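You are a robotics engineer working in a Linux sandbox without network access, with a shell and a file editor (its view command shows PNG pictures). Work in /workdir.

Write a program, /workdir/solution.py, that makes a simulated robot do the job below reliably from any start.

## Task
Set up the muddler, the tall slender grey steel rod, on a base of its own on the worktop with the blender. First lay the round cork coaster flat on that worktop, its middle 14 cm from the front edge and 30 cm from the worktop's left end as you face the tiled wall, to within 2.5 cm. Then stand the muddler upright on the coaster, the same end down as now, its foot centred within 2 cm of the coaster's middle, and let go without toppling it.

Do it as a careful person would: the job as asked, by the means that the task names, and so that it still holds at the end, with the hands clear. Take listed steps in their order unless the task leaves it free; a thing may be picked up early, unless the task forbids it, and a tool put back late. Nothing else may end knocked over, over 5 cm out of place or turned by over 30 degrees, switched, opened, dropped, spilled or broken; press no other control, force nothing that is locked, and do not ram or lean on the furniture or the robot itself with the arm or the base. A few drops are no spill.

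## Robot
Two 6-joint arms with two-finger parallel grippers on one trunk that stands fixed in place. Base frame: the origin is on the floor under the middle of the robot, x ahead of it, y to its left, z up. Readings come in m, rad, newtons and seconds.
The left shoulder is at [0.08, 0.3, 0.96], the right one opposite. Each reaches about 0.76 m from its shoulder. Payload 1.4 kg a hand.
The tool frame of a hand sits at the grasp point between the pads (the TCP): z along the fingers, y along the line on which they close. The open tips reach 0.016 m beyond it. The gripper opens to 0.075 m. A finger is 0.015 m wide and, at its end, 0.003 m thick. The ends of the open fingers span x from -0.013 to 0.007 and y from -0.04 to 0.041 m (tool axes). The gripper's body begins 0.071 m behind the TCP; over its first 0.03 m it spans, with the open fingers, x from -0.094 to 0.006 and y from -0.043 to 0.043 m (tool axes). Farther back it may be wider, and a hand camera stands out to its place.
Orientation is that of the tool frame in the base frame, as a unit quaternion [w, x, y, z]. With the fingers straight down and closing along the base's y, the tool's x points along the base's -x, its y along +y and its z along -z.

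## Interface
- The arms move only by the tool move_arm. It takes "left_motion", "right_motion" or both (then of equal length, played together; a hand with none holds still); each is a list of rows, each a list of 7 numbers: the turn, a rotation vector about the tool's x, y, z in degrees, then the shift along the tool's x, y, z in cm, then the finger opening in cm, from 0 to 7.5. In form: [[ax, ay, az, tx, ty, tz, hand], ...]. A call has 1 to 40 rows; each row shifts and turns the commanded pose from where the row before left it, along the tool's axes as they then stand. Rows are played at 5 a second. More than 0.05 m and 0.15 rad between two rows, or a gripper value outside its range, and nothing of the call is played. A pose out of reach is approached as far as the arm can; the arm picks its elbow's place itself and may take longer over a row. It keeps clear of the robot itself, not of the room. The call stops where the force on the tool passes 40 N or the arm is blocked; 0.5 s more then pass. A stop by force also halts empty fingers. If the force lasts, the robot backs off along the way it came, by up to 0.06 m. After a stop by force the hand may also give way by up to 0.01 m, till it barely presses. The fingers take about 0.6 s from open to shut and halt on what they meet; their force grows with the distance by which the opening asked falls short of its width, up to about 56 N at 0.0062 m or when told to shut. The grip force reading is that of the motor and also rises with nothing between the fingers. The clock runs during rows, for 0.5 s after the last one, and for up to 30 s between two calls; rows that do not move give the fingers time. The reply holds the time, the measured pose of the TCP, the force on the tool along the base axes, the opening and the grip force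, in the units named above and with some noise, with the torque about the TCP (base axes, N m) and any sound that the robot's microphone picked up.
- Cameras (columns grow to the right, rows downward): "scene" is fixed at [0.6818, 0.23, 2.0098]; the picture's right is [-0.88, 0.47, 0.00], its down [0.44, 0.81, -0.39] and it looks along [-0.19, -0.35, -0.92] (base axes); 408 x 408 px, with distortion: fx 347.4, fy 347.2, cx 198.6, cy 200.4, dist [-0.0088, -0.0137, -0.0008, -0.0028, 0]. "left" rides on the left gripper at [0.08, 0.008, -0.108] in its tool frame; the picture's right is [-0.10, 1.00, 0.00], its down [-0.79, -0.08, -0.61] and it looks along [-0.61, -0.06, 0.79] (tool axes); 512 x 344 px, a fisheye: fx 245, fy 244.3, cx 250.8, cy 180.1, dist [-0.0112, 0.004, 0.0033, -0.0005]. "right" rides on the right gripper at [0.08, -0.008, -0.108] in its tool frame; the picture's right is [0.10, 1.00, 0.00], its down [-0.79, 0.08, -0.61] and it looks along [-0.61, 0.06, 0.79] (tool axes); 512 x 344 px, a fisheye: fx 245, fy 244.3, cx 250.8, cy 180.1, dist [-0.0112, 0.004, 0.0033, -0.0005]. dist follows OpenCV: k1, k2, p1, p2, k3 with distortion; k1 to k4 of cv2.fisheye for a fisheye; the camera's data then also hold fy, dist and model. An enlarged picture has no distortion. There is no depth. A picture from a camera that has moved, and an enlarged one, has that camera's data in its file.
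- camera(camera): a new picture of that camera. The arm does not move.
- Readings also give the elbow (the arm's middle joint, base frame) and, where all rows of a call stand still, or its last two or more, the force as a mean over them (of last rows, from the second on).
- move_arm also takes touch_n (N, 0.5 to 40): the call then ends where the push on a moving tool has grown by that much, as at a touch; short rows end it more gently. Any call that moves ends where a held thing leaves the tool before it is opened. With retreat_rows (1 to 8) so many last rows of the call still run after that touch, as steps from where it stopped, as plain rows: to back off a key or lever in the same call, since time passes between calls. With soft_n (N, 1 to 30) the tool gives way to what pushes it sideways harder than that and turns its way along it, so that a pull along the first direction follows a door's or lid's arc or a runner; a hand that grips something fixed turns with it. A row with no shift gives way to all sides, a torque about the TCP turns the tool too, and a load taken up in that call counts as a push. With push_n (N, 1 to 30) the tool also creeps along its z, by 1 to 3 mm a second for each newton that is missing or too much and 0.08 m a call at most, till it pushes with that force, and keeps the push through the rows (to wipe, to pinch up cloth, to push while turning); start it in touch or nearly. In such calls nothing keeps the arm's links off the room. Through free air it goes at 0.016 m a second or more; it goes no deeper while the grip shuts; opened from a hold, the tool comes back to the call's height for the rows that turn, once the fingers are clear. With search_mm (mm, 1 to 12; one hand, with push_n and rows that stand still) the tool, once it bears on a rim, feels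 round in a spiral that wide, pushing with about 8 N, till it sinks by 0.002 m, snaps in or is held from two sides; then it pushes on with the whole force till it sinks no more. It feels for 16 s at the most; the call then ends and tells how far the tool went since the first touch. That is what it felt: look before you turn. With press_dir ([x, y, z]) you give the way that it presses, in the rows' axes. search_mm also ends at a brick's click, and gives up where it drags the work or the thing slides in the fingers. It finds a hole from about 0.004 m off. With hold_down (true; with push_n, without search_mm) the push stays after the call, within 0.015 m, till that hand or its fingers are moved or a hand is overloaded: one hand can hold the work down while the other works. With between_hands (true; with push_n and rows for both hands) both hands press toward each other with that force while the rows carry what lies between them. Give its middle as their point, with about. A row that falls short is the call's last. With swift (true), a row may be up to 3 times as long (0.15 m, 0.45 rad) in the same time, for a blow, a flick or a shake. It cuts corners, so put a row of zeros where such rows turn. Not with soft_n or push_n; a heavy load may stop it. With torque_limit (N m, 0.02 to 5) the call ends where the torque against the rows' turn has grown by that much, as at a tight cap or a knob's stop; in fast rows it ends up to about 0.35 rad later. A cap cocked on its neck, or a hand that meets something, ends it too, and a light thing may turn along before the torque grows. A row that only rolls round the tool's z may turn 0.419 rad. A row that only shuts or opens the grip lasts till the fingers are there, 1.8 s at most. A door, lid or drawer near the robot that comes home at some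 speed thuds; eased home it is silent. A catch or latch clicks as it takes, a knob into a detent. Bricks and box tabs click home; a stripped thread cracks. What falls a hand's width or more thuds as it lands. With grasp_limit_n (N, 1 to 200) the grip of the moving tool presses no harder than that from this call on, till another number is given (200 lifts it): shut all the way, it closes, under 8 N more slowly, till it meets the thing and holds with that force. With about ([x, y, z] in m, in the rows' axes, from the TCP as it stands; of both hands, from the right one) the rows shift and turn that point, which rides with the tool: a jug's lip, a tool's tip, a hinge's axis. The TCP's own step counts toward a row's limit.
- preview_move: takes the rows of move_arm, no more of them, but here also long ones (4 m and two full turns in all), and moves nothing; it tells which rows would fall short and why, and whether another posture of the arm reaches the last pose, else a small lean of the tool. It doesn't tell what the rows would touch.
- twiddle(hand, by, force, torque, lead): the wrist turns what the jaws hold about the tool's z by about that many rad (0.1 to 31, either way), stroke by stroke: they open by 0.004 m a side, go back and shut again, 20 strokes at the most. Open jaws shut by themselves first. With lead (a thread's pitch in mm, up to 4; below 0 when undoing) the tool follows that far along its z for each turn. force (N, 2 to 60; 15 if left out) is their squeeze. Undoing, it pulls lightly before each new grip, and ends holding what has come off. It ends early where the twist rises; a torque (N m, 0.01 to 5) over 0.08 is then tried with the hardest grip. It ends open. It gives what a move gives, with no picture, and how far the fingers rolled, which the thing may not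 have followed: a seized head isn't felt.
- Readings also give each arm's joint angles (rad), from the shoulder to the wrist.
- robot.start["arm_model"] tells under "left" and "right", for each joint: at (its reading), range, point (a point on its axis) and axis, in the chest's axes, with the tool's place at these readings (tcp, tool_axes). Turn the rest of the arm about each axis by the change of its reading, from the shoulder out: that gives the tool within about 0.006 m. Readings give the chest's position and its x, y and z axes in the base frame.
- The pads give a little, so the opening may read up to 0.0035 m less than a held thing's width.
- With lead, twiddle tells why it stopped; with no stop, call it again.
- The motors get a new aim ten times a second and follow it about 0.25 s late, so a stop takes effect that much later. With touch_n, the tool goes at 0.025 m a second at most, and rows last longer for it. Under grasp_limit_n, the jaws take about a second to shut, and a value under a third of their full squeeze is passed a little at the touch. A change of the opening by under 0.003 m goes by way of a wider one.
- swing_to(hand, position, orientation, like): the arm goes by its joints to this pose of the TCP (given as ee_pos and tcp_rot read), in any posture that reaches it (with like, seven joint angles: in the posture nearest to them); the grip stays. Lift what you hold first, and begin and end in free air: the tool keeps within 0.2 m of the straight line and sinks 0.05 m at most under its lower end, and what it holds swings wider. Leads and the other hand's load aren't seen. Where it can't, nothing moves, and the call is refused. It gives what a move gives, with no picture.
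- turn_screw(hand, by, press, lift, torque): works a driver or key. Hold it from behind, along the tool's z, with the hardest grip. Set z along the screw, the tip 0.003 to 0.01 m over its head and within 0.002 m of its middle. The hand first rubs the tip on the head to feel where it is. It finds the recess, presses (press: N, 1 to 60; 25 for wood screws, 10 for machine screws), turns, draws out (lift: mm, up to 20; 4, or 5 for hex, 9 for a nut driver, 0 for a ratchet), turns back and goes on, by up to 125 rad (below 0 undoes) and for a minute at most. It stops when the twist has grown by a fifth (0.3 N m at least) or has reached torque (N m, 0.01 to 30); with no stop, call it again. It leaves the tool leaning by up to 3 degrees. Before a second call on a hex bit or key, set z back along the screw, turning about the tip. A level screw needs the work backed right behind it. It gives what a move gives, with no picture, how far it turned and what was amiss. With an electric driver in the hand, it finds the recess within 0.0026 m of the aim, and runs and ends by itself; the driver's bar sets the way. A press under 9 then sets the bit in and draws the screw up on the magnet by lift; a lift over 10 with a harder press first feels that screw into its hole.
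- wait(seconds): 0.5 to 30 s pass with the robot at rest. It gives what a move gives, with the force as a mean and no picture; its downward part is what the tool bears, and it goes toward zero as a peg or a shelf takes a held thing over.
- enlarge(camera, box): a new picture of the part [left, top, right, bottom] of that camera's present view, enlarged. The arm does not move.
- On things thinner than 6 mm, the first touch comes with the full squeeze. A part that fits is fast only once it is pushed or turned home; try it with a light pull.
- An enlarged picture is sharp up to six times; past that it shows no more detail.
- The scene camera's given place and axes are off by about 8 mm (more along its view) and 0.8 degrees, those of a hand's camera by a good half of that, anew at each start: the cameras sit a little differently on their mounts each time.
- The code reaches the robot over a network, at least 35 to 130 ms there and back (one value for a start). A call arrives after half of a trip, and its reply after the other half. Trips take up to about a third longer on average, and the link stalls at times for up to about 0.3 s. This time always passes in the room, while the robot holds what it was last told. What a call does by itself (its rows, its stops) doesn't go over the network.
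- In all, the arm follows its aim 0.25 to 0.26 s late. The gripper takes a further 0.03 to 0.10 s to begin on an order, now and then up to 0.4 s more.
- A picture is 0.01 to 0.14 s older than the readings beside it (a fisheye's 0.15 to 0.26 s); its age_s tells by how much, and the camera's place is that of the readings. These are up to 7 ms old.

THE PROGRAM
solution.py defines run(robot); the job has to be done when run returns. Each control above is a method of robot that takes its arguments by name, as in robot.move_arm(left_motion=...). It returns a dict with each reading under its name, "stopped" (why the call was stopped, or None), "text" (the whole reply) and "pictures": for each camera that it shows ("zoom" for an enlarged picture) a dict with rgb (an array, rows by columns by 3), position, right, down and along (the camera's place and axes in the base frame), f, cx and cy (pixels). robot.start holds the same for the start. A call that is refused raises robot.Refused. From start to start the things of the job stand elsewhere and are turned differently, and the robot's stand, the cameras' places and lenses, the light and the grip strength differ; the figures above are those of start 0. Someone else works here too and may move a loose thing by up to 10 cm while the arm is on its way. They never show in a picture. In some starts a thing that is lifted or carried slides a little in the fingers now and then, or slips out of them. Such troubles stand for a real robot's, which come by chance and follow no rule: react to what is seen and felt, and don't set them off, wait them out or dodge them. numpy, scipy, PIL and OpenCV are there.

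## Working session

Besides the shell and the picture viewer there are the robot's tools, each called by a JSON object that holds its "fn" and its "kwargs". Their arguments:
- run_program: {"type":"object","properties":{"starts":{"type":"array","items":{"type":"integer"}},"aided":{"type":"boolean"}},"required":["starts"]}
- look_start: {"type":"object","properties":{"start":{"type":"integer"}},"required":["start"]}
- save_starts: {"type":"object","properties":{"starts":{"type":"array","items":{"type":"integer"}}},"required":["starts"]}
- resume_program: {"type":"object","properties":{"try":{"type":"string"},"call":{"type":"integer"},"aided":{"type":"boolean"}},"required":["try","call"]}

Start 0 reads:
clock: 0.0
left_ee_pos: [0.3985, 0.3031, 0.886]
left_tcp_rot: [0.003, 0.0, 1.0, 0.003]
left_contact_force: [0.7, 0.3, -0.2]
left_torque: [0.02, 0.01, 0.0]
left_opening: 0.0749
left_grasp_force: 0.0
left_joint angles: [-0.005, 0.464, 0.0, 1.625, 1.045, 1.578, -0.005]
left_elbow: [0.1959, 0.3015, 1.1959]
right_ee_pos: [0.3023, -0.3021, 0.8845]
right_tcp_rot: [-0.007, 0.001, 1.0, -0.004]
right_contact_force: [0.2, -1.2, 0.1]
right_torque: [0.0, 0.01, -0.02]
right_opening: 0.0753
right_grasp_force: 0.1
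right_joint angles: [-0.003, 0.14, 0.0, 2.066, 0.948, 1.578, -0.003]
right_elbow: [0.1167, -0.2988, 1.2195]
chest position: [-0.0001, 0.0, 0.96]
chest axes: [[1.0, 0.0, 0.0], [0.0, 1.0, 0.0], [0.0, 0.0, 1.0]]
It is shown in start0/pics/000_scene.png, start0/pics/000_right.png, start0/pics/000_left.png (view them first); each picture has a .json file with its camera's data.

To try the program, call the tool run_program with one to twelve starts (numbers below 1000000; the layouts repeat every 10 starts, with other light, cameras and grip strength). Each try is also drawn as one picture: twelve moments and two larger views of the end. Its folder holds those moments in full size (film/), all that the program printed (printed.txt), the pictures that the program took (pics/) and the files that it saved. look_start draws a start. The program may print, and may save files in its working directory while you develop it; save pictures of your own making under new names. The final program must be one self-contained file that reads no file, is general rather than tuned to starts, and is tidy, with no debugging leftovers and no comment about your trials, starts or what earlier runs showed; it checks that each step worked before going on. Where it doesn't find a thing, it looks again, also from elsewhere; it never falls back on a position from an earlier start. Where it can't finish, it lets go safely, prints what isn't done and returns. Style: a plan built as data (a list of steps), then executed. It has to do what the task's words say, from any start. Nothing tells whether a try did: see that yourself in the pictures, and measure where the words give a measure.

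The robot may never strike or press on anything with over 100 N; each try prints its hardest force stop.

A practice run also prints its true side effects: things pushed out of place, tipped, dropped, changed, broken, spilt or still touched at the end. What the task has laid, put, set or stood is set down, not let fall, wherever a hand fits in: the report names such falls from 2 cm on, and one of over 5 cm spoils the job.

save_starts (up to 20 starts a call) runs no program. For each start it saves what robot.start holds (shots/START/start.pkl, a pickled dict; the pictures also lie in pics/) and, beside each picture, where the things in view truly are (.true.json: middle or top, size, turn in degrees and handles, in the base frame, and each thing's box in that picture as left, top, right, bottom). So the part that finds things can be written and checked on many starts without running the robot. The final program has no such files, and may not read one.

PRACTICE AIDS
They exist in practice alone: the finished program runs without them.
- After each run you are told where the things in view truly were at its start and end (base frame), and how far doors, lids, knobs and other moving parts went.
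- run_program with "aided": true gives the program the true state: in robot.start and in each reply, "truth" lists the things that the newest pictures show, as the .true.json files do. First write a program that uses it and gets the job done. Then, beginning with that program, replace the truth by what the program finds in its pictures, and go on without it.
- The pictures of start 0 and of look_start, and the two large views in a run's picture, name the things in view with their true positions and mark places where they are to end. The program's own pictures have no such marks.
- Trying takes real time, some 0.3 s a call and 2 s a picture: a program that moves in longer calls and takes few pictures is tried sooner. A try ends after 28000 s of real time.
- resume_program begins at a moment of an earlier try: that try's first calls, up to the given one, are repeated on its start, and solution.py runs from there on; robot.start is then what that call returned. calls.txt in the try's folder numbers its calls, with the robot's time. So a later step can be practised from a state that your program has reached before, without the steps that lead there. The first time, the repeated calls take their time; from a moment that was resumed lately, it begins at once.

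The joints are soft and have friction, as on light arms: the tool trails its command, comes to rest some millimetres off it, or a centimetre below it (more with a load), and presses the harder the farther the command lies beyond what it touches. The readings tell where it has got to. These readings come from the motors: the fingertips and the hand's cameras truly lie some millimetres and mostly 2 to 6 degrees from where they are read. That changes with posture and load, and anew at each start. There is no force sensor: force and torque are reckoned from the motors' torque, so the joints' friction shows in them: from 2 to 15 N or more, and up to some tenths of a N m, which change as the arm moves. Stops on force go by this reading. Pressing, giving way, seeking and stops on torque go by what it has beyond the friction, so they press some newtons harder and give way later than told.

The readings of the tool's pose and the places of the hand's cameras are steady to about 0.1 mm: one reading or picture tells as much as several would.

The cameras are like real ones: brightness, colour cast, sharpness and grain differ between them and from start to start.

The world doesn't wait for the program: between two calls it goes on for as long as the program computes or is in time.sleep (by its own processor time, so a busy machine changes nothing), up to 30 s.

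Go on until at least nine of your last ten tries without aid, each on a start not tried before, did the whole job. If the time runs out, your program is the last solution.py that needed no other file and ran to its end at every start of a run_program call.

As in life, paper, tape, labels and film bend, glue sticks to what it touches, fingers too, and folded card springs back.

```bash
cd /workdir; ls -laR . | head -50; cat start0/pics/*.json; python3 -V; nproc; free -g; pip list 2>/dev/null
```

```text
.:
total 16
drwxr-xr-x  4 agent agent 4096 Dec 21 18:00 .
drwxr-xr-x 22 root  root  4096 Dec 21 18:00 ..
drwxr-xr-x  2 agent agent 4096 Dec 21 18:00 pics
drwxr-xr-x  3 agent agent 4096 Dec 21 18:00 start0

./pics:
total 8
drwxr-xr-x 2 agent agent 4096 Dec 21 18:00 .
drwxr-xr-x 4 agent agent 4096 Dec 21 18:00 ..

./start0:
total 12
drwxr-xr-x 3 agent agent 4096 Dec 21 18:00 .
drwxr-xr-x 4 agent agent 4096 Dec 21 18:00 ..
drwxr-xr-x 2 agent agent 4096 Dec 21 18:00 pics

./start0/pics:
total 772
drwxr-xr-x 2 agent agent   4096 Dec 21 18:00 .
drwxr-xr-x 3 agent agent   4096 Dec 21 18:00 ..
-rw-r--r-- 1 agent agent    275 Jan  1  1970 000_left.json
-rw-r--r-- 1 agent agent 250846 Jan  1  1970 000_left.png
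-rw-r--r-- 1 agent agent    275 Jan  1  1970 000_right.json
-rw-r--r-- 1 agent agent 240620 Jan  1  1970 000_right.png
-rw-r--r-- 1 agent agent    275 Jan  1  1970 000_scene.json
-rw-r--r-- 1 agent agent 274037 Jan  1  1970 000_scene.png
{"position": [0.3175, 0.3097, 0.9933], "right": [0.0961, 0.9954, 0.0077], "down": [0.7826, -0.0804, 0.6174], "along": [0.6151, -0.0534, -0.7866], "f": 245.0, "cx": 250.8, "cy": 180.1, "fy": 244.3, "dist": [-0.0112, 0.004, 0.0033, -0.0005], "model": "fisheye", "age_s": 0.202}{"position": [0.2244, -0.3088, 0.9939], "right": [-0.097, 0.9952, -0.0054], "down": [0.7942, 0.0807, 0.6023], "along": [0.5999, 0.0541, -0.7982], "f": 245.0, "cx": 250.8, "cy": 180.1, "fy": 244.3, "dist": [-0.0112, 0.004, 0.0033, -0.0005], "model": "fisheye", "age_s": 0.212}{"position": [0.6818, 0.23, 2.0098], "right": [-0.8807, 0.4737, 0.0], "down": [0.4358, 0.8102, -0.3919], "along": [-0.1856, -0.3451, -0.92], "f": 347.4, "cx": 198.6, "cy": 200.4, "fy": 347.2, "dist": [-0.0088, -0.0137, -0.0008, -0.0028, 0], "model": "radial", "age_s": 0.046}Python 3.13.15
2
               total        used        free      shared  buff/cache   available
Mem:               3           0           3           0           0           3
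Swap:              0           0           0
```

View /workdir/start0/pics/000_scene.png

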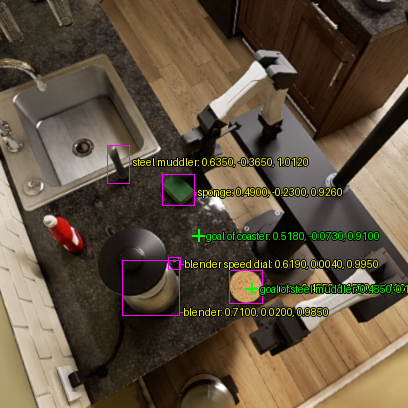

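View /workdir/start0/pics/000_right.png

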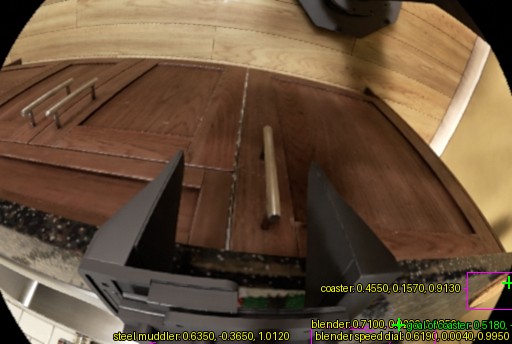

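View /workdir/start0/pics/000_left.png

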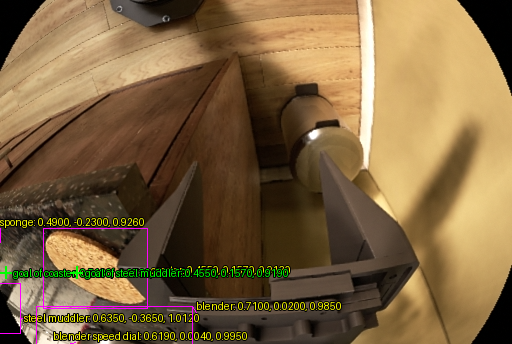

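{"fn": "save_starts", "kwargs": {"starts": [0,1,2,3,4,5,6,7,8,9,10,11,12,13,14,15,16,17,18,19]}}

```text
shots/0: start.pkl, pics/000_scene.true.json, pics/000_right.true.json, pics/000_left.true.json
shots/1: start.pkl, pics/000_scene.true.json, pics/000_right.true.json, pics/000_left.true.json
shots/2: start.pkl, pics/000_scene.true.json, pics/000_right.true.json, pics/000_left.true.json
shots/3: start.pkl, pics/000_scene.true.json, pics/000_right.true.json, pics/000_left.true.json
shots/4: start.pkl, pics/000_scene.true.json, pics/000_right.true.json, pics/000_left.true.json
shots/5: start.pkl, pics/000_scene.true.json, pics/000_right.true.json, pics/000_left.true.json
shots/6: start.pkl, pics/000_scene.true.json, pics/000_right.true.json, pics/000_left.true.json
shots/7: start.pkl, pics/000_scene.true.json, pics/000_right.true.json, pics/000_left.true.json
shots/8: start.pkl, pics/000_scene.true.json, pics/000_right.true.json, pics/000_left.true.json
shots/9: start.pkl, pics/000_scene.true.json, pics/000_right.true.json, pics/000_left.true.json
shots/10: start.pkl, pics/000_scene.true.json, pics/000_right.true.json, pics/000_left.true.json
shots/11: start.pkl, pics/000_scene.true.json, pics/000_right.true.json, pics/000_left.true.json
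shots/12: start.pkl, pics/000_scene.true.json, pics/000_right.true.json, pics/000_left.true.json
shots/13: start.pkl, pics/000_scene.true.json, pics/000_right.true.json, pics/000_left.true.json
shots/14: start.pkl, pics/000_scene.true.json, pics/000_right.true.json, pics/000_left.true.json
shots/15: start.pkl, pics/000_scene.true.json, pics/000_right.true.json, pics/000_left.true.json
shots/16: start.pkl, pics/000_scene.true.json, pics/000_right.true.json, pics/000_left.true.json
shots/17: start.pkl, pics/000_scene.true.json, pics/000_right.true.json, pics/000_left.true.json
shots/18: start.pkl, pics/000_scene.true.json, pics/000_right.true.json, pics/000_left.true.json
shots/19: start.pkl, pics/000_scene.true.json, pics/000_right.true.json, pics/000_left.true.json
```

{"fn": "look_start", "kwargs": {"start": 1}}

```text
clock: 0.0
left_ee_pos: [0.3078, 0.2989, 0.8852]
left_tcp_rot: [0.004, 0.005, 1.0, 0.0]
left_contact_force: [-0.4, -0.3, 0.5]
left_torque: [-0.01, -0.02, 0.02]
left_opening: 0.0748
left_grasp_force: 0.0
left_joint angles: [0.005, 0.136, 0.0, 2.063, 0.932, 1.569, -0.005]
left_elbow: [0.1157, 0.2986, 1.2218]
right_ee_pos: [0.3055, -0.3007, 0.8843]
right_tcp_rot: [0.001, 0.0, 1.0, 0.002]
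right_contact_force: [0.1, 0.0, 0.4]
right_torque: [0.01, -0.02, 0.04]
right_opening: 0.0751
right_grasp_force: 0.0
right_joint angles: [-0.003, 0.138, 0.0, 2.066, 0.935, 1.567, -0.003]
right_elbow: [0.1167, -0.304, 1.2219]
chest position: [-0.0, 0.0001, 0.96]
chest axes: [[1.0, 0.0, 0.0], [0.0, 1.0, 0.0], [0.0, 0.0, 1.0]]
pictures: runs/002_start1/pics/000_scene.png, runs/002_start1/pics/000_right.png, runs/002_start1/pics/000_left.png
```

```bash
cd /workdir; mkdir -p dev; cat > dev/mont.py <<'E'
import sys,pickle,cv2,numpy as np
ids=[int(a) for a in sys.argv[2:]]
ims=[]
for i in ids:
    d=pickle.load(open(f'shots/{i}/start.pkl','rb'))
    im=cv2.resize(d['pictures']['scene']['rgb'][:,:,::-1].copy(),None,fx=1.5,fy=1.5,interpolation=cv2.INTER_CUBIC)
    cv2.putText(im,str(i),(5,25),0,0.9,(0,255,0),2)
    ims.append(im)
while len(ims)%3: ims.append(ims[0]*0)
cv2.imwrite(sys.argv[1],np.vstack([np.hstack(ims[i:i+3]) for i in range(0,len(ims),3)]))
E
python3 dev/mont.py dev/m0.png 0 1 2 3 4 5;python3 dev/mont.py dev/m1.png 6 7 8 9 10 11
```

```text
(no output)
```

View /workdir/dev/m0.png

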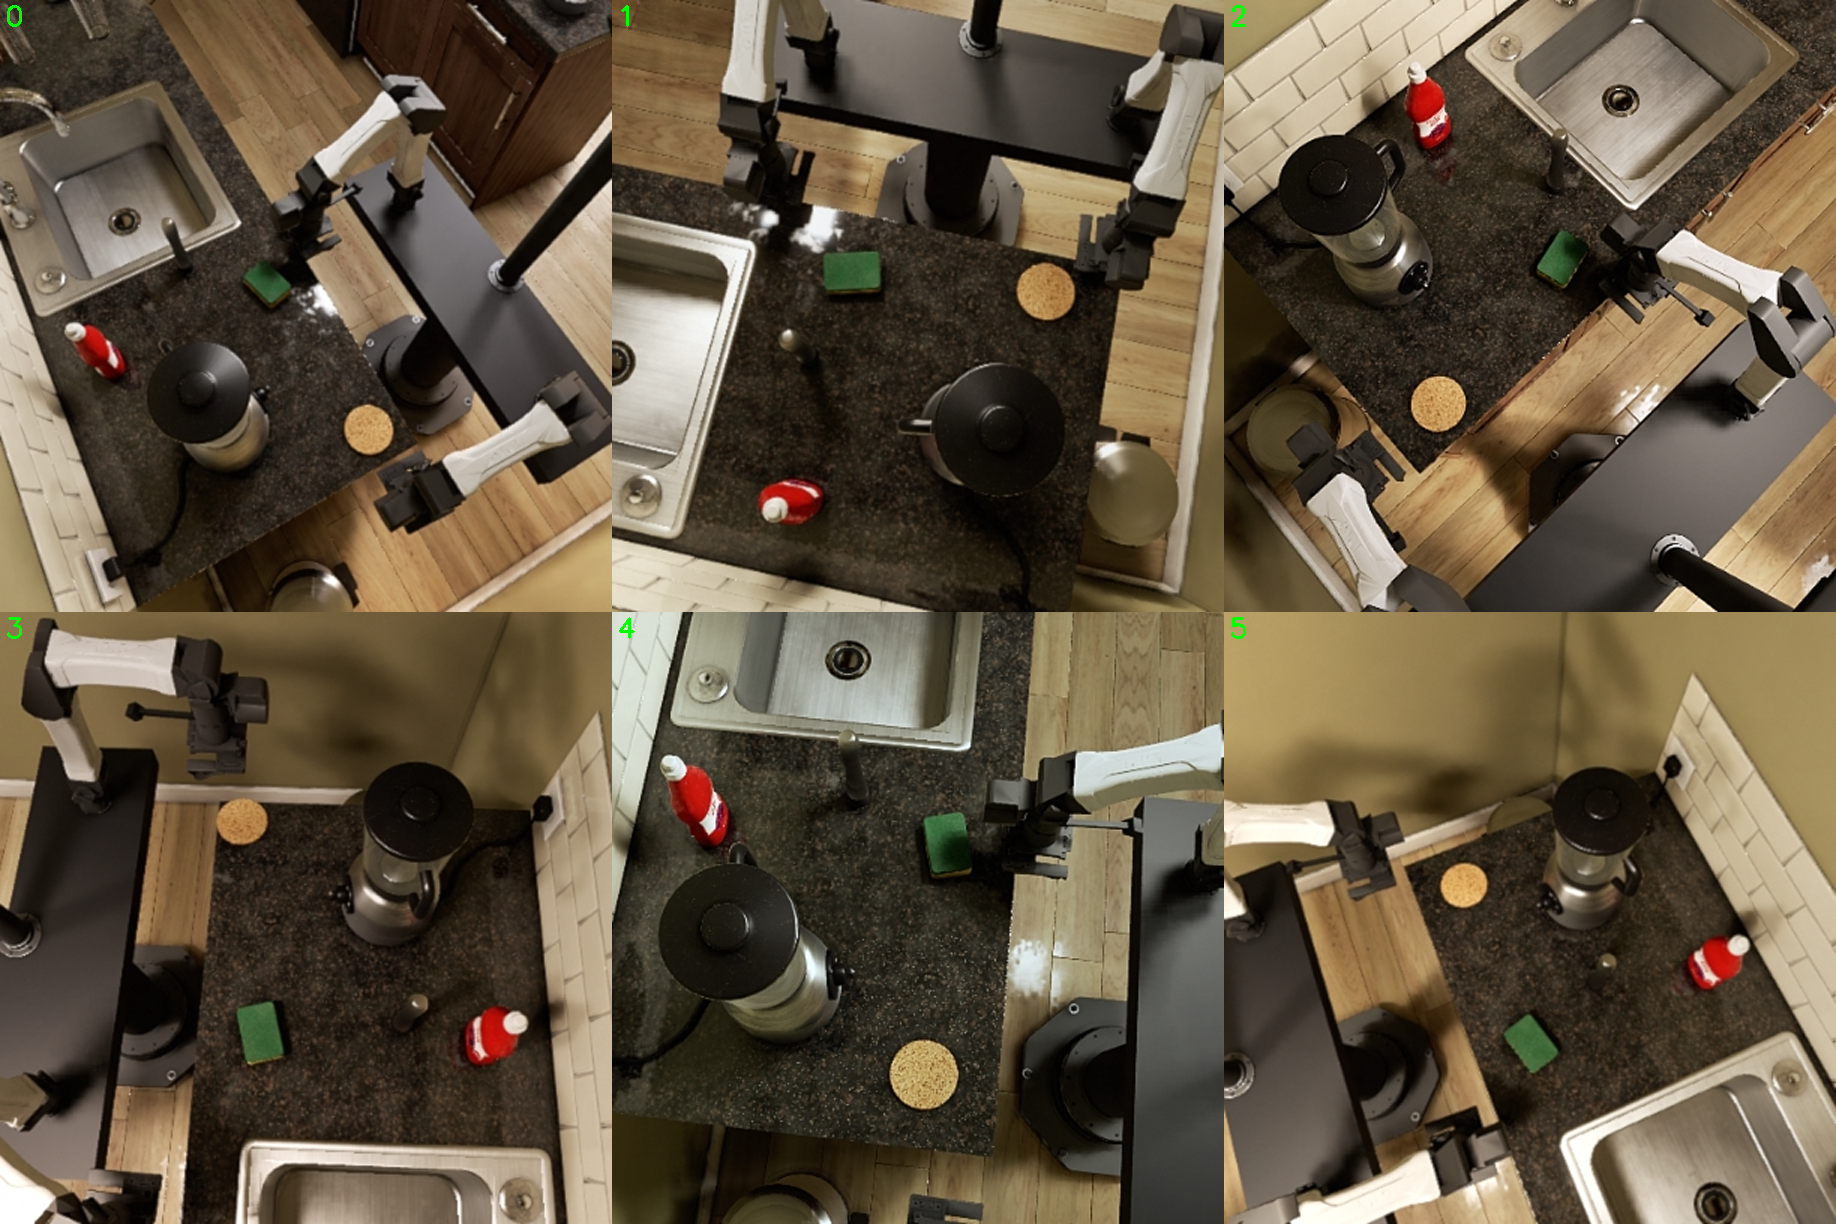

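View /workdir/dev/m1.png

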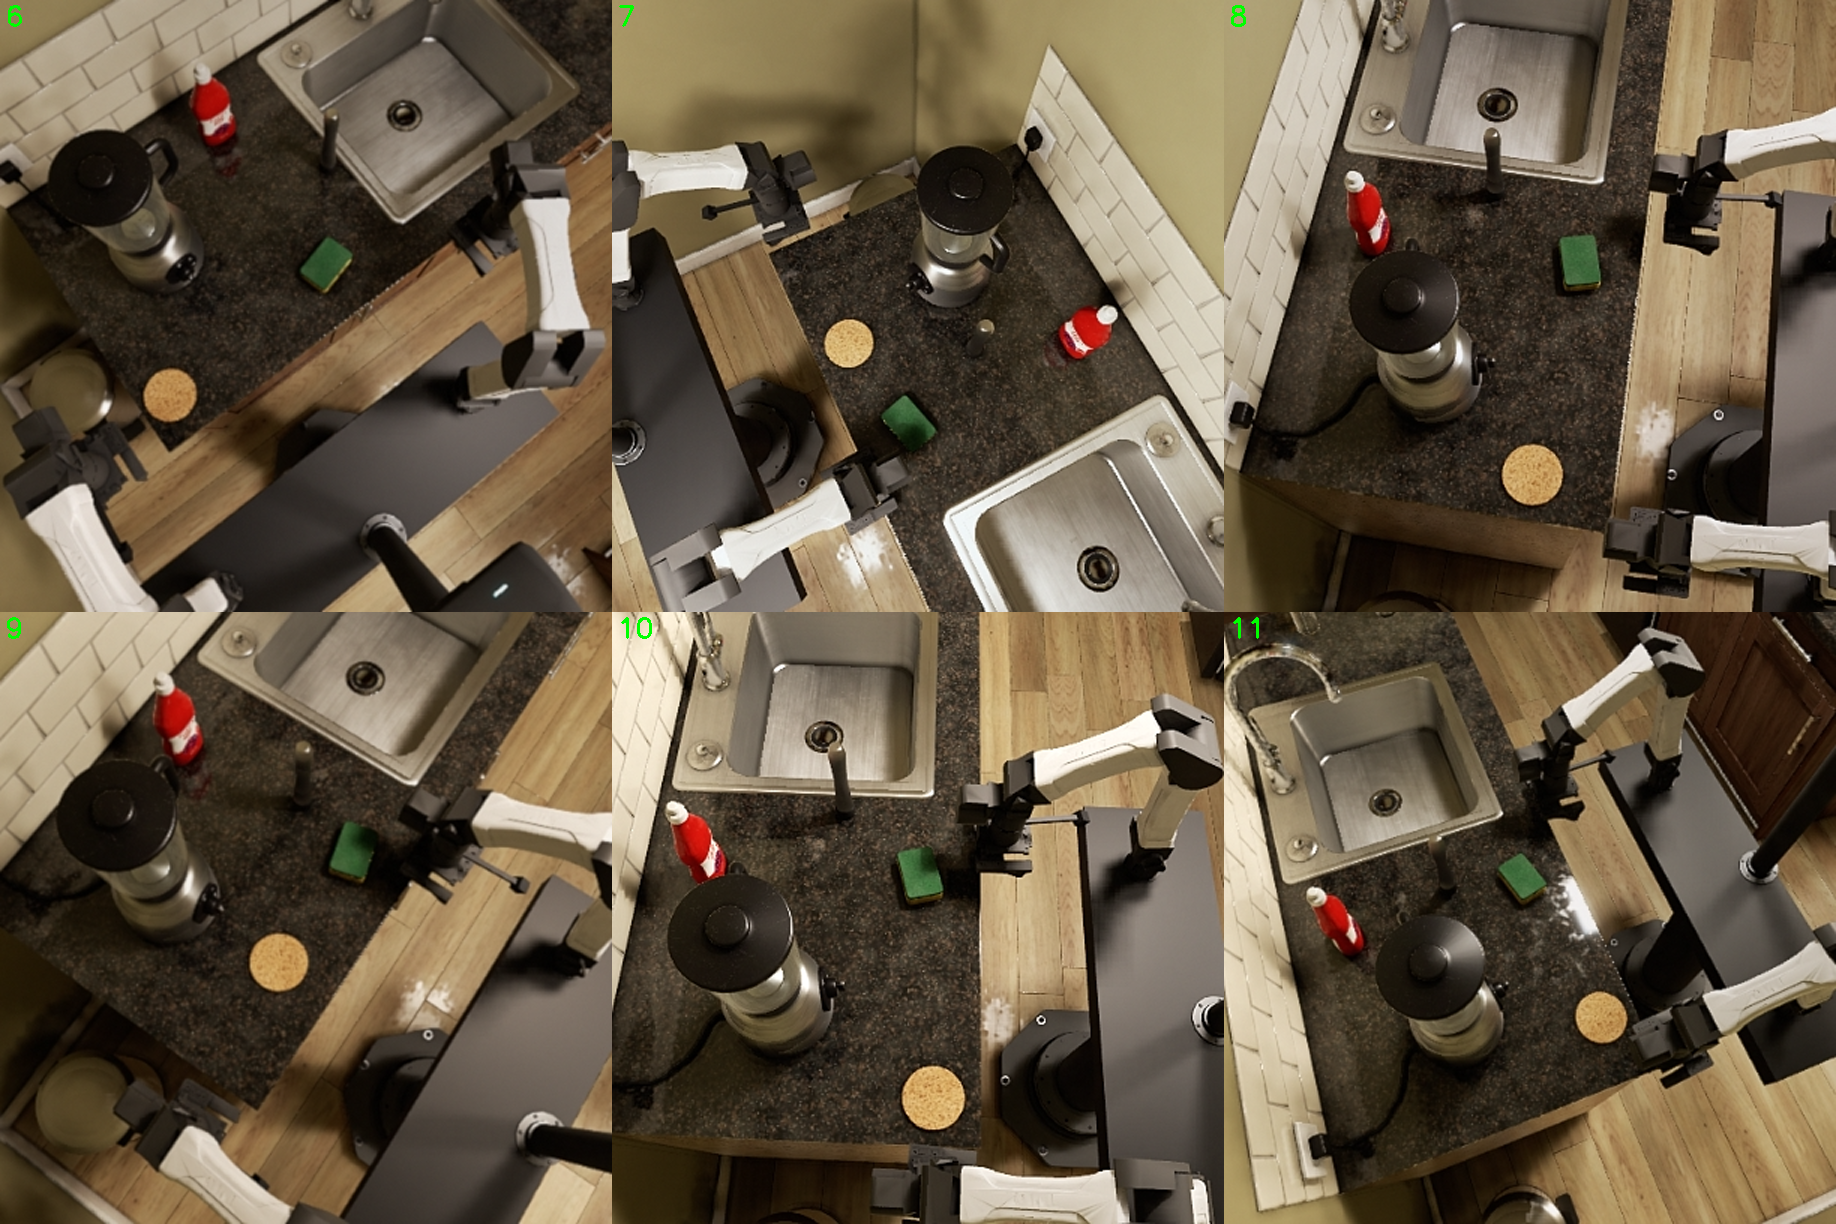

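```bash
cd /workdir; cat > solution.py <<'E'
import numpy as np, pickle
def proj(cam,P):
    d=np.asarray(P)-cam['position']
    z=d@cam['along']
    return np.array([cam['cx']+cam['f']*(d@cam['right'])/z, cam['cy']+cam['f']*(d@cam['down'])/z])
def run(robot):
    s=robot.start
    print([k for k in s]); print(s.get('truth'))
    print([a for a in dir(robot) if not a.startswith('_')])
    cam=s['pictures']['scene']
    T={t['name']:t for t in s['truth']} if isinstance(s['truth'],list) else None
    out=[]
    for name,h in (('steel muddler',34),('coaster',34),('steel muddler',100)):
        u,v=proj(cam,T[name]['centre'])
        r=robot.enlarge(camera='scene',box=[int(u-h),int(v-h),int(u+h),int(v+h)])
        print(r['text']); print({k:(v if k!='rgb' else v.shape) for k,v in r['pictures']['zoom'].items()})
        out.append(r)
    r=robot.enlarge(camera='right',box=[150,80,350,280]); print({k:(v if k!='rgb' else v.shape) for k,v in r['pictures']['zoom'].items()})
    r=robot.enlarge(camera='scene',box=[0,0,408,408]); print({k:(v if k!='rgb' else v.shape) for k,v in r['pictures']['zoom'].items()})
    r=robot.move_arm(left_motion=[[0,0,0,0,0,-4,7.5]]*4,right_motion=[[0,0,0,0,0,-4,7.5]]*4)
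    print(r['text'],list(r['pictures']), list(r))
    r=robot.preview_move(right_motion=[[0,0,0,-40,0,0,7.5]])
    print(r)
    r=robot.wait(seconds=0.5); print(r['text'])
E
```

```text
(no output)
```

{"fn": "run_program", "kwargs": {"starts": [0], "aided": true}}

```text
start 0: the program ran to its end; ended at 3 s after 8 calls; force stops 0; side effects: none; picture: runs/003_start0/film.png
truly, at the start (base frame, m): coaster middle [0.455, 0.157, 0.913], turned -144.0 degrees; left back bar worktop top [0.688, -0.073, 0.91], turned -90.0 degrees; steel muddler middle [0.635, -0.365, 1.012], turned 38.0 degrees; sponge middle [0.49, -0.23, 0.926]; blender speed dial middle [0.619, 0.004, 0.995], turned to 0.0 degrees (shut 0.0, open 120.0); blender middle [0.71, 0.02, 0.985], turned -80.0 degrees
truly, at the end (base frame, m): coaster middle [0.455, 0.157, 0.913], turned -144.0 degrees; left back bar worktop top [0.688, -0.073, 0.91], turned -90.0 degrees; steel muddler middle [0.635, -0.365, 1.012], turned 38.0 degrees; sponge middle [0.49, -0.23, 0.926]; blender speed dial middle [0.619, 0.004, 0.995], turned to 0.0 degrees (shut 0.0, open 120.0); blender middle [0.71, 0.02, 0.985], turned -80.0 degrees
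truly, parts that move: blender speed dial turns from 0 (shut) to 120 (open) degrees: 0 at the start, 0 to 0 on the way, 0 at the end
ch, approached as far as the arm can', 'right_ee_pos', 'right_tcp_rot', 'right_contact_force', 'right_torque', 'right_opening', 'right_grasp_force', 'right_joint angles', 'right_elbow', 'right hand out of reach, approached as far as the arm can', "left joints allow a turn about the tool's z of", "right joints allow a turn about the tool's z of", 'chest position', 'chest axes', 'truth', 'pictures']
{'stopped': None, 'text': 'right hand would fall short: row 1 (row 1: joint 4 at its end (1 is at the shoulder); short by 0.381 m and 0.0 rad; no clear posture reaches the last pose from here)', 'right hand would fall short': 'row 1 (row 1: joint 4 at its end (1 is at the shoulder); short by 0.381 m and 0.0 rad; no clear posture reaches the last pose from here)', 'truth': [{'name': 'coaster', 'centre': [0.455, 0.157, 0.913], 'size': [0.1, 0.1, 0.006], 'yaw': -144.0, 'tilt': 0, 'foot_top_z': [0.91, 0.916]}, {'name': 'left back bar worktop', 'top': [0.688, -0.073, 0.91], 'size': [0.597, 0.596], 'yaw': -90.0}, {'name': 'steel muddler', 'centre': [0.635, -0.365, 1.012], 'size': [0.036, 0.036, 0.205], 'yaw': 38.0, 'tilt': 0, 'foot_top_z': [0.91, 1.115]}, {'name': 'sponge', 'centre': [0.49, -0.23, 0.926], 'corners': [[0.531, -0.266, 0.913], [0.507, -0.179, 0.913], [0.449, -0.194, 0.913], [0.473, -0.281, 0.939]], 'top_z': 0.942}, {'name': 'blender speed dial', 'centre': [0.619, 0.004, 0.995], 'handles': [[0.62, 0.004, 0.995]], 'moves': 'turns', 'axis': [0.98, 0.17, -0.06], 'pivot': [0.63, 0.006, 0.994], 'now': 0.0, 'shut_open': [0.0, 120.0]}, {'name': 'blender', 'centre': [0.71, 0.02, 0.985], 'size': [0.17, 0.17, 0.15], 'yaw': -80.0, 'tilt': 0, 'foot_top_z':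 [0.91, 1.06]}], 'pictures': {}}
clock: 2.8
left_ee_pos: [0.396, 0.3018, 1.0126]
left_tcp_rot: [0.006, 0.0, 1.0, 0.004]
left_contact_force: [-1.5, -0.2, -1.4]
left_mean force: [-1.59, 0.95, -0.75]
left_torque: [0.02, 0.0, -0.04]
left_opening: 0.0749
left_grasp_force: 0.0
left_joint angles: [-0.002, 0.433, 0.0, 1.164, 1.532, 1.578, -0.002]
left_elbow: [0.1926, 0.3023, 1.2013]
right_ee_pos: [0.3015, -0.302, 1.0308]
right_tcp_rot: [-0.003, 0.0, 1.0, -0.004]
right_contact_force: [-1.8, -0.4, -1.1]
right_mean force: [-2.01, -0.67, -2.14]
right_torque: [-0.02, 0.01, -0.02]
right_opening: 0.0753
right_grasp_force: 0.0
right_joint angles: [-0.002, 0.073, 0.0, 1.55, 1.525, 1.578, -0.002]
right_elbow: [0.0983, -0.2981, 1.2245]
chest position: [-0.0001, 0.0, 0.96]
chest axes: [[1.0, 0.0, 0.0], [0.0, 1.0, 0.0], [0.0, 0.0, 1.0]]
```

```bash
cd /workdir; ls -R runs/003_start0 | head -60; cut -c1-700 runs/003_start0/printed.txt | grep -v '^left_\|^right_\|^chest' | head -60; cat runs/003_start0/calls.txt | cut -c1-200
```

```text
runs/003_start0:
calls.txt
film
film.png
pics
printed.txt
solution.py

runs/003_start0/film:
00_0s.png
01_0s.png
02_0s.png
03_0s.png
04_0s.png
05_0s.png
06_3s.png
07_3s.png
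08_3s.png
09_3s.png
10_3s.png
11_3s.png

runs/003_start0/pics:
000_left.json
000_left.png
000_right.json
000_right.png
000_scene.json
000_scene.png
001_zoom.json
001_zoom.png
002_zoom.json
002_zoom.png
003_zoom.json
003_zoom.png
004_zoom.json
004_zoom.png
005_zoom.json
005_zoom.png
['stopped', 'text', 'clock', 'left_ee_pos', 'left_tcp_rot', 'left_contact_force', 'left_torque', 'left_opening', 'left_grasp_force', 'left_joint angles', 'left_elbow', 'right_ee_pos', 'right_tcp_rot', 'right_contact_force', 'right_torque', 'right_opening', 'right_grasp_force', 'right_joint angles', 'right_elbow', 'chest position', 'chest axes', 'truth', 'pictures', 'arm_model']
[{'name': 'coaster', 'centre': [0.455, 0.157, 0.913], 'size': [0.1, 0.1, 0.006], 'yaw': -144.0, 'tilt': 0, 'foot_top_z': [0.91, 0.916]}, {'name': 'left back bar worktop', 'top': [0.688, -0.073, 0.91], 'size': [0.597, 0.596], 'yaw': -90.0}, {'name': 'steel muddler', 'centre': [0.635, -0.365, 1.012], 'size': [0.036, 0.036, 0.205], 'yaw': 38.0, 'tilt': 0, 'foot_top_z': [0.91, 1.115]}, {'name': 'sponge', 'centre': [0.49, -0.23, 0.926], 'corners': [[0.531, -0.266, 0.913], [0.507, -0.179, 0.913], [0.449, -0.194, 0.913], [0.473, -0.281, 0.939]], 'top_z': 0.942}, {'name': 'blender speed dial', 'centre': [0.619, 0.004, 0.995], 'handles': [[0.62, 0.004, 0.995]], 'moves': 'turns', 'axis': [0.98, 0.17, 
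['Refused', 'start']
6.00 times; it has an f, cx and cy of its own
{'position': array([0.6818, 0.23  , 2.0098]), 'right': array([-0.8807,  0.4737,  0.    ]), 'down': array([ 0.4358,  0.8102, -0.3919]), 'along': array([-0.1856, -0.3451, -0.92  ]), 'f': 2083.6, 'cx': 650.6, 'cy': 409.9, 'age_s': 0.049, 'rgb': (408, 408, 3)}
5.95 times; it has an f, cx and cy of its own
{'position': array([0.6818, 0.23  , 2.0098]), 'right': array([-0.8807,  0.4737,  0.    ]), 'down': array([ 0.4358,  0.8102, -0.3919]), 'along': array([-0.1856, -0.3451, -0.92  ]), 'f': 2068.3, 'cx': -110.0, 'cy': -319.7, 'age_s': 0.043, 'rgb': (408, 408, 3)}
2.04 times; it has an f, cx and cy of its own
{'position': array([0.6818, 0.23  , 2.0098]), 'right': array([-0.8807,  0.4737,  0.    ]), 'down': array([ 0.4358,  0.8102, -0.3919]), 'along': array([-0.1856, -0.3451, -0.92  ]), 'f': 707.1, 'cx': 355.5, 'cy': 274.0, 'age_s': 0.037, 'rgb': (408, 408, 3)}
{'position': array([ 0.2244, -0.3089,  0.9939]), 'right': array([-0.0964,  0.9953, -0.0056]), 'down': array([0.7943, 0.0804, 0.6023]), 'along': array([ 0.5999,  0.0537, -0.7983]), 'f': 551.2, 'cx': 258.0, 'cy': 256.1, 'age_s': 0.219, 'rgb': (512, 512, 3)}
{'position': array([0.6818, 0.23  , 2.0098]), 'right': array([-0.8807,  0.4737,  0.    ]), 'down': array([ 0.4358,  0.8102, -0.3919]), 'along': array([-0.1856, -0.3451, -0.92  ]), 'f': 341.1, 'cx': 197.0, 'cy': 199.8, 'age_s': 0.024, 'rgb': (408, 408, 3)}
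clock: 1.7
left hand out of reach, approached as far as the arm can: row 4 (row 4: joint 4 at its end (1 is at the shoulder); short by 0.036 m and 0.0 rad)
right hand out of reach, approached as far as the arm can: row 4 (row 4: joint 4 at its end (1 is at the shoulder); short by 0.012 m and 0.0 rad)
left joints allow a turn about the tool's z of: [2.094, -2.094]
right joints allow a turn about the tool's z of: [1.92, -1.92]
{'stopped': None, 'text': 'right hand would fall short: row 1 (row 1: joint 4 at its end (1 is at the shoulder); short by 0.381 m and 0.0 rad; no clear posture reaches the last pose from here)', 'right hand would fall short': 'row 1 (row 1: joint 4 at its end (1 is at the shoulder); short by 0.381 m and 0.0 rad; no clear posture reaches the last pose from here)', 'truth': [{'name': 'coaster', 'centre': [0.455, 0.157, 0.913], 'size': [0.1, 0.1, 0.006], 'yaw': -144.0, 'tilt': 0, 'foot_top_z': [0.91, 0.916]}, {'name': 'left back bar worktop', 'top': [0.688, -0.073, 0.91], 'size': [0.597, 0.596], 'yaw': -90.0}, {'name': 'steel muddler', 'centre': [0.635, -0.365, 1.012], 'size': [0.036, 0.036, 0.
clock: 2.8
1 0.1 s enlarge
2 0.1 s enlarge
3 0.2 s enlarge
4 0.2 s enlarge
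5 0.3 s enlarge
6 1.7 s move_arm
7 1.7 s preview_move
8 2.8 s wait
```

```bash
cd /workdir; python3 -c "
import cv2,numpy as np
p='runs/003_start0/pics/'
a=[cv2.imread(p+f'00{i}_zoom.png') for i in (1,2,3)]
b=cv2.resize(cv2.imread(p+'004_zoom.png'),(408,408))
cv2.imwrite('dev/a.png',np.hstack(a+[b]))"
```

```text
(no output)
```

View /workdir/dev/a.png

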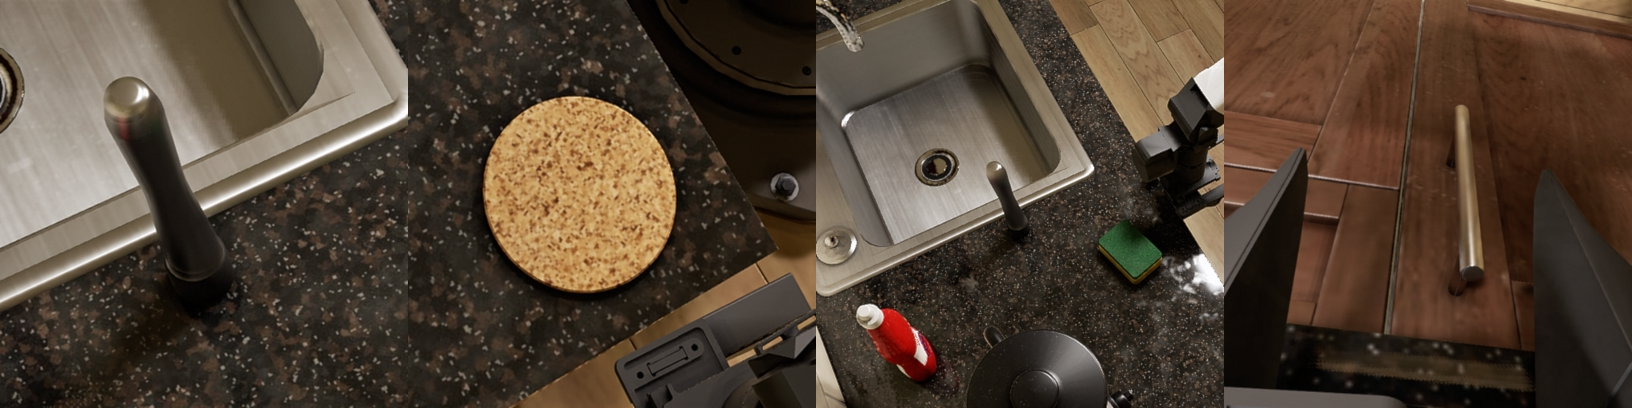

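View /workdir/runs/003_start0/film.png

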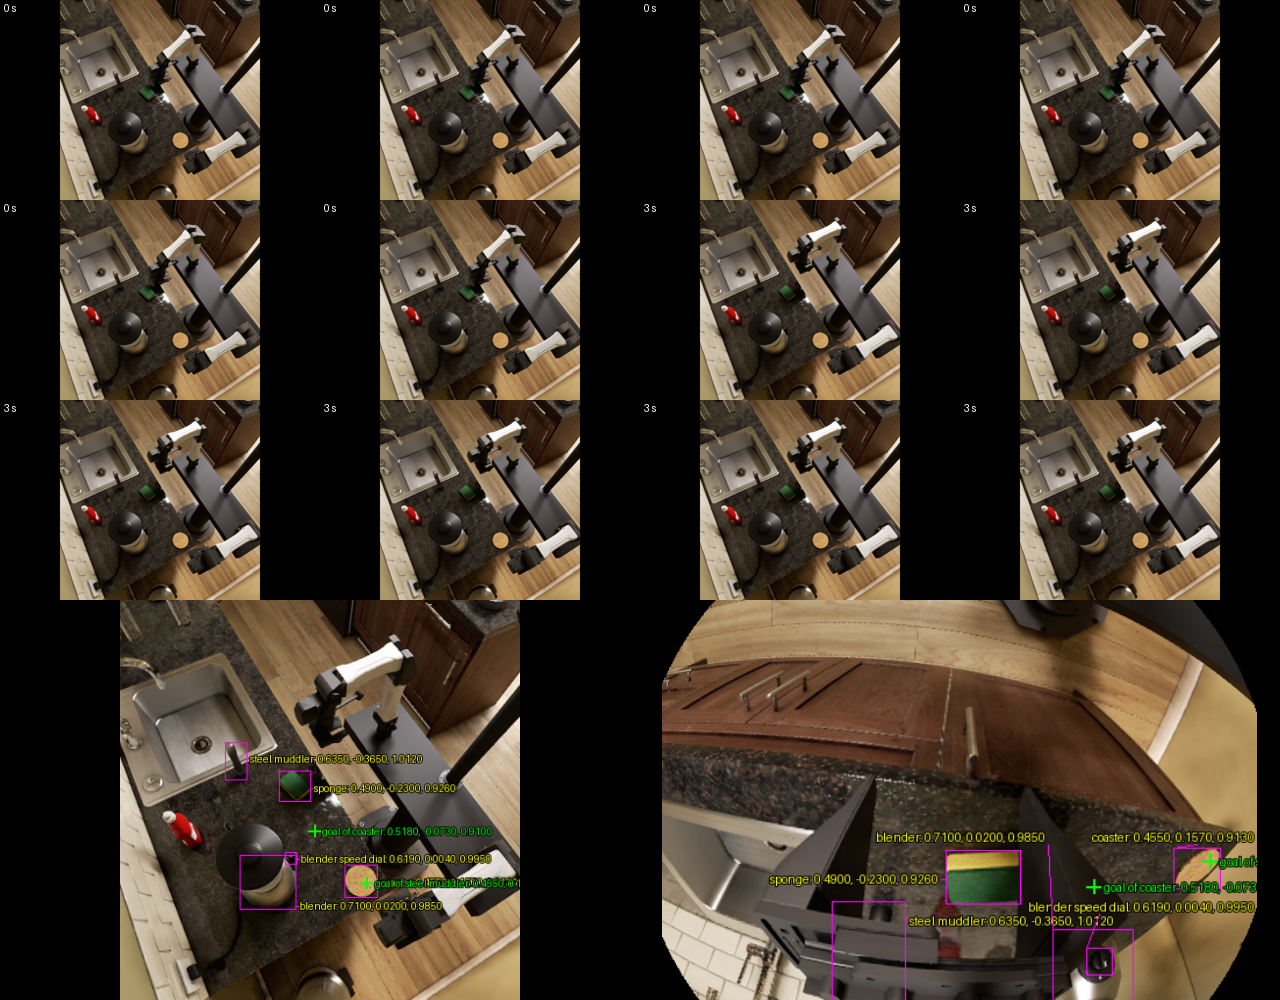

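```bash
cd /workdir; python3 -c "
import pickle,json,numpy as np
np.set_printoptions(precision=2,suppress=True)
for i in range(20):
    d=pickle.load(open(f'shots/{i}/start.pkl','rb'));c=d['pictures']['scene']
    T={t['name']:t for t in json.load(open(f'shots/{i}/pics/000_scene.true.json'))['things']}
    p=c['position'];a=c['along'];h=p+a*(0.91-p[2])/a[2]
    w=T.get('left back bar worktop',{}).get('top')
    print(i,p,'aim',h[:2],c['f'],c['rgb'].shape[:2],'wt',w,'L',d['left_ee_pos'],'R',d['right_ee_pos'],d['pictures']['right']['f'],d['pictures']['right']['rgb'].shape[:2])
"
cat > dev/lib.py <<'E'
import numpy as np, cv2, pickle
from scipy.spatial.transform import Rotation as Rot
np.set_printoptions(precision=4,suppress=True,linewidth=160)
TOP=0.91
def unit(v): v=np.asarray(v,float); return v/np.linalg.norm(v)
def hand_rot(heading,pitch,roll=0.0):
    """heading about z, pitch below the horizontal, both rad"""
    z=np.array([np.cos(pitch)*np.cos(heading),np.cos(pitch)*np.sin(heading),-np.sin(pitch)])
    y=np.array([-np.sin(heading),np.cos(heading),0.0])
    return np.column_stack([np.cross(y,z),y,z])@Rot.from_rotvec([0,0,roll]).as_matrix()
class Arm:
    def __init__(s,robot,side):
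        s.robot,s.side=robot,side; s.r=robot.start; s.grip=7.5 if s.r[side+'_opening']>0.07 else 0.0
        s.base=np.array([0.06,0.3 if side=='left' else -0.3])
    @property
    def pos(s): return np.array(s.r[s.side+'_ee_pos'])
    @property
    def rot(s):
        w,x,y,z=s.r[s.side+'_tcp_rot']; return Rot.from_quat([x,y,z,w]).as_matrix()
    def get(s,k): return s.r[s.side+'_'+k]
    def heading(s,p): return np.arctan2(p[1]-s.base[1],p[0]-s.base[0])
    def rows(s,way,step=0.03,turn=0.1,start=None):
        p,R=start or (s.pos,s.rot); out=[]
        for q,Q in way:
            q=np.asarray(q,float); Q=R if Q is None else Q
            w=Rot.from_matrix(R.T@Q).as_rotvec()
            n=max(1,int(np.ceil(max(np.linalg.norm(q-p)/step,np.linalg.norm(w)/turn))))
            for i in range(n):
                Ri=R@Rot.from_rotvec(w*i/n).as_matrix()
                out.append([*np.degrees(w/n),*(Ri.T@(q-p)/n*100),s.grip])
            p,R=q,Q
        return [[float(a) for a in r] for r in out]
    def play(s,rows,**kw):
        for i in range(0,len(rows),40):
            s.r=s.robot.move_arm(**{s.side+'_motion':rows[i:i+40]},**kw)
            if s.r['stopped']: break
        return s.r
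    def go(s,p,R=None,step=0.03,**kw):
        s.play(s.rows([(p,R)],step),**kw); s.say(p,R); return s.r
    def still(s,n,**kw): return s.play([[0,0,0,0,0,0,s.grip]]*n,**kw)
    def say(s,p=None,R=None):
        e=None if p is None else (s.pos-p)*1000
        a=None if R is None else np.degrees(Rot.from_matrix(s.rot@R.T).as_rotvec())
        extra=[l for l in s.r['text'].split('\n') if not l.startswith(('left_','right_','chest','clock')) and 'joints allow' not in l]
        print(s.side,'t',s.r['clock'],'pos',s.pos,'err',None if e is None else e.round(1),None if a is None else a.round(1),'F',s.get('contact_force'),'open',s.get('opening'),s.get('grasp_force'),'q',s.get('joint angles'),s.r['stopped'],extra)
def truth(r): return {t['name']:t for t in r['truth']}
E
cat > dev/e1.py <<'E'
def run(robot):
    T=truth(robot.start)
    L,R=Arm(robot,'left'),Arm(robot,'right')
    c=np.array(T['coaster']['centre']); w=np.array(T['left back bar worktop']['top']); m=np.array(T['steel muddler']['centre'])
    goal=np.array([w[0]-0.17,w[1],0.916])
    L.go(L.pos+[0,0,0.11])
    L.grip=0
    Q=hand_rot(L.heading(c),np.radians(60))
    L.go(c+[-0.01,0,0.09],Q); L.go(c+[-0.01,0,0.09],Q)
    robot.camera(camera='left')
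    L.go(c+[-0.01,0,0.04],Q)
    L.go(c+[-0.01,0,0.0],Q,step=0.003,touch_n=3)
    print(L.r['text'])
    robot.camera(camera='left')
    L.still(4,push_n=4); L.say()
    p0=L.pos
    for k in (1,2,3):
        p=p0+(goal-c)*k/3; p[2]=L.pos[2]
        L.go(p,hand_rot(L.heading(p),np.radians(60)),step=0.008,push_n=4)
        r=robot.camera(camera='scene'); print(truth(r).get('coaster'))
    robot.camera(camera='left')
    L.go(L.pos+[0,0,0.06])
    L.go([0.3,0.25,1.05],hand_rot(0,np.radians(60)))
    R.go(R.pos+[0,0,0.11])
    h=R.heading(m); d=np.array([np.cos(h),np.sin(h),0])
    for back,pitch,z in ((0.25,45,1.06),(0.15,45,1.06),(0.08,45,1.06),(0.08,30,1.06),(0.15,30,1.06),(0.15,15,1.08)):
        p=m-d*back; p[2]=z
        R.go(p,hand_rot(h,np.radians(pitch)));R.go(p,hand_rot(h,np.radians(pitch)))
        R.r=robot.wait(seconds=0.5)
        robot.camera(camera='right')
E
cat dev/lib.py dev/e1.py > solution.py
```

```text
0 [0.68 0.23 2.01] aim [ 0.46 -0.18] 347.4 (408, 408) wt [0.688, -0.073, 0.91] L [0.3985, 0.3031, 0.886] R [0.3023, -0.3021, 0.8845] 245.0 (344, 512)
1 [0.75 0.02 2.02] aim [ 0.52 -0.03] 441.0 (408, 408) wt [0.688, 0.027, 0.91] L [0.3078, 0.2989, 0.8852] R [0.3055, -0.3007, 0.8843] 245.0 (344, 512)
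2 [0.27 0.07 2.  ] aim [ 0.48 -0.12] 399.6 (408, 408) wt [0.688, -0.073, 0.91] L [0.3978, 0.3028, 0.8853] R [0.3084, -0.3026, 0.8848] 245.0 (344, 512)
3 [ 0.53 -0.34  2.01] aim [0.51 0.04] 415.9 (408, 408) wt [0.638, -0.023, 0.91] L [0.3057, 0.2999, 1.0334] R [0.2382, -0.4613, 1.0341] 245.0 (344, 512)
4 [0.5  0.14 2.04] aim [ 0.54 -0.17] 493.7 (408, 408) wt [0.688, -0.123, 0.91] L [0.3972, 0.303, 0.8858] R [0.3066, -0.3022, 0.8846] 245.0 (344, 512)
5 [ 0.52 -0.27  1.99] aim [0.66 0.07] 354.9 (408, 408) wt [0.738, -0.023, 0.91] L [0.3081, 0.3004, 0.8833] R [0.3068, -0.3006, 0.8847] 245.0 (344, 512)
6 [ 0.22 -0.    1.98] aim [ 0.41 -0.15] 364.4 (408, 408) wt [0.638, -0.073, 0.91] L [0.3073, 0.2992, 1.0336] R [0.237, -0.4634, 1.0347] 245.0 (344, 512)
7 [ 0.46 -0.31  2.01] aim [ 0.61 -0.01] 363.8 (408, 408) wt [0.688, -0.073, 0.91] L [0.3975, 0.2998, 0.8848] R [0.308, -0.2997, 0.8844] 245.0 (344, 512)
8 [0.53 0.45 2.29] aim [ 0.62 -0.1 ] 556.4 (408, 408) wt [0.738, -0.023, 0.91] L [0.3063, 0.2988, 0.8848] R [0.3066, -0.3004, 0.8845] 245.0 (344, 512)
9 [0.34 0.16 1.99] aim [ 0.51 -0.08] 423.5 (408, 408) wt [0.688, -0.073, 0.91] L [0.3982, 0.3036, 0.8851] R [0.3066, -0.3, 0.8843] 245.0 (344, 512)
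10 [0.48 0.28 1.99] aim [ 0.5  -0.16] 436.9 (408, 408) wt [0.688, -0.073, 0.91] L [0.3982, 0.2982, 0.8855] R [0.3026, -0.3014, 0.8845] 245.0 (344, 512)
11 [0.67 0.38 1.95] aim [ 0.5  -0.06] 362.1 (408, 408) wt [0.688, 0.027, 0.91] L [0.3072, 0.3006, 0.8843] R [0.3055, -0.3008, 0.8844] 245.0 (344, 512)
12 [0.41 0.17 2.02] aim [ 0.52 -0.12] 452.5 (408, 408) wt [0.688, -0.073, 0.91] L [0.3976, 0.3008, 0.885] R [0.3086, -0.303, 0.8849] 245.0 (344, 512)
13 [ 0.17 -0.08  1.97] aim [ 0.49 -0.07] 395.8 (408, 408) wt [0.638, -0.023, 0.91] L [0.3059, 0.3, 1.0331] R [0.2384, -0.4613, 1.0341] 245.0 (344, 512)
14 [ 0.25 -0.01  1.99] aim [ 0.57 -0.09] 456.6 (408, 408) wt [0.688, -0.123, 0.91] L [0.3974, 0.2993, 0.885] R [0.3067, -0.2997, 0.8841] 245.0 (344, 512)
15 [ 0.54 -0.3   1.98] aim [0.66 0.07] 360.8 (408, 408) wt [0.738, -0.023, 0.91] L [0.3099, 0.2994, 0.8865] R [0.307, -0.3002, 0.8845] 245.0 (344, 512)
16 [0.38 0.13 2.  ] aim [ 0.45 -0.12] 388.5 (408, 408) wt [0.638, -0.073, 0.91] L [0.3076, 0.3012, 1.0332] R [0.2369, -0.4634, 1.0345] 245.0 (344, 512)
17 [0.51 0.29 2.  ] aim [ 0.5  -0.06] 419.2 (408, 408) wt [0.688, -0.073, 0.91] L [0.3976, 0.2999, 0.886] R [0.3079, -0.3027, 0.8851] 245.0 (344, 512)
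18 [0.82 0.25 1.98] aim [ 0.53 -0.15] 360.2 (408, 408) wt [0.738, -0.023, 0.91] L [0.3068, 0.299, 0.8851] R [0.3063, -0.3022, 0.8843] 245.0 (344, 512)
19 [0.71 0.21 2.01] aim [ 0.55 -0.15] 394.4 (408, 408) wt [0.688, -0.073, 0.91] L [0.3979, 0.3012, 0.8853] R [0.3069, -0.2999, 0.8845] 245.0 (344, 512)
```

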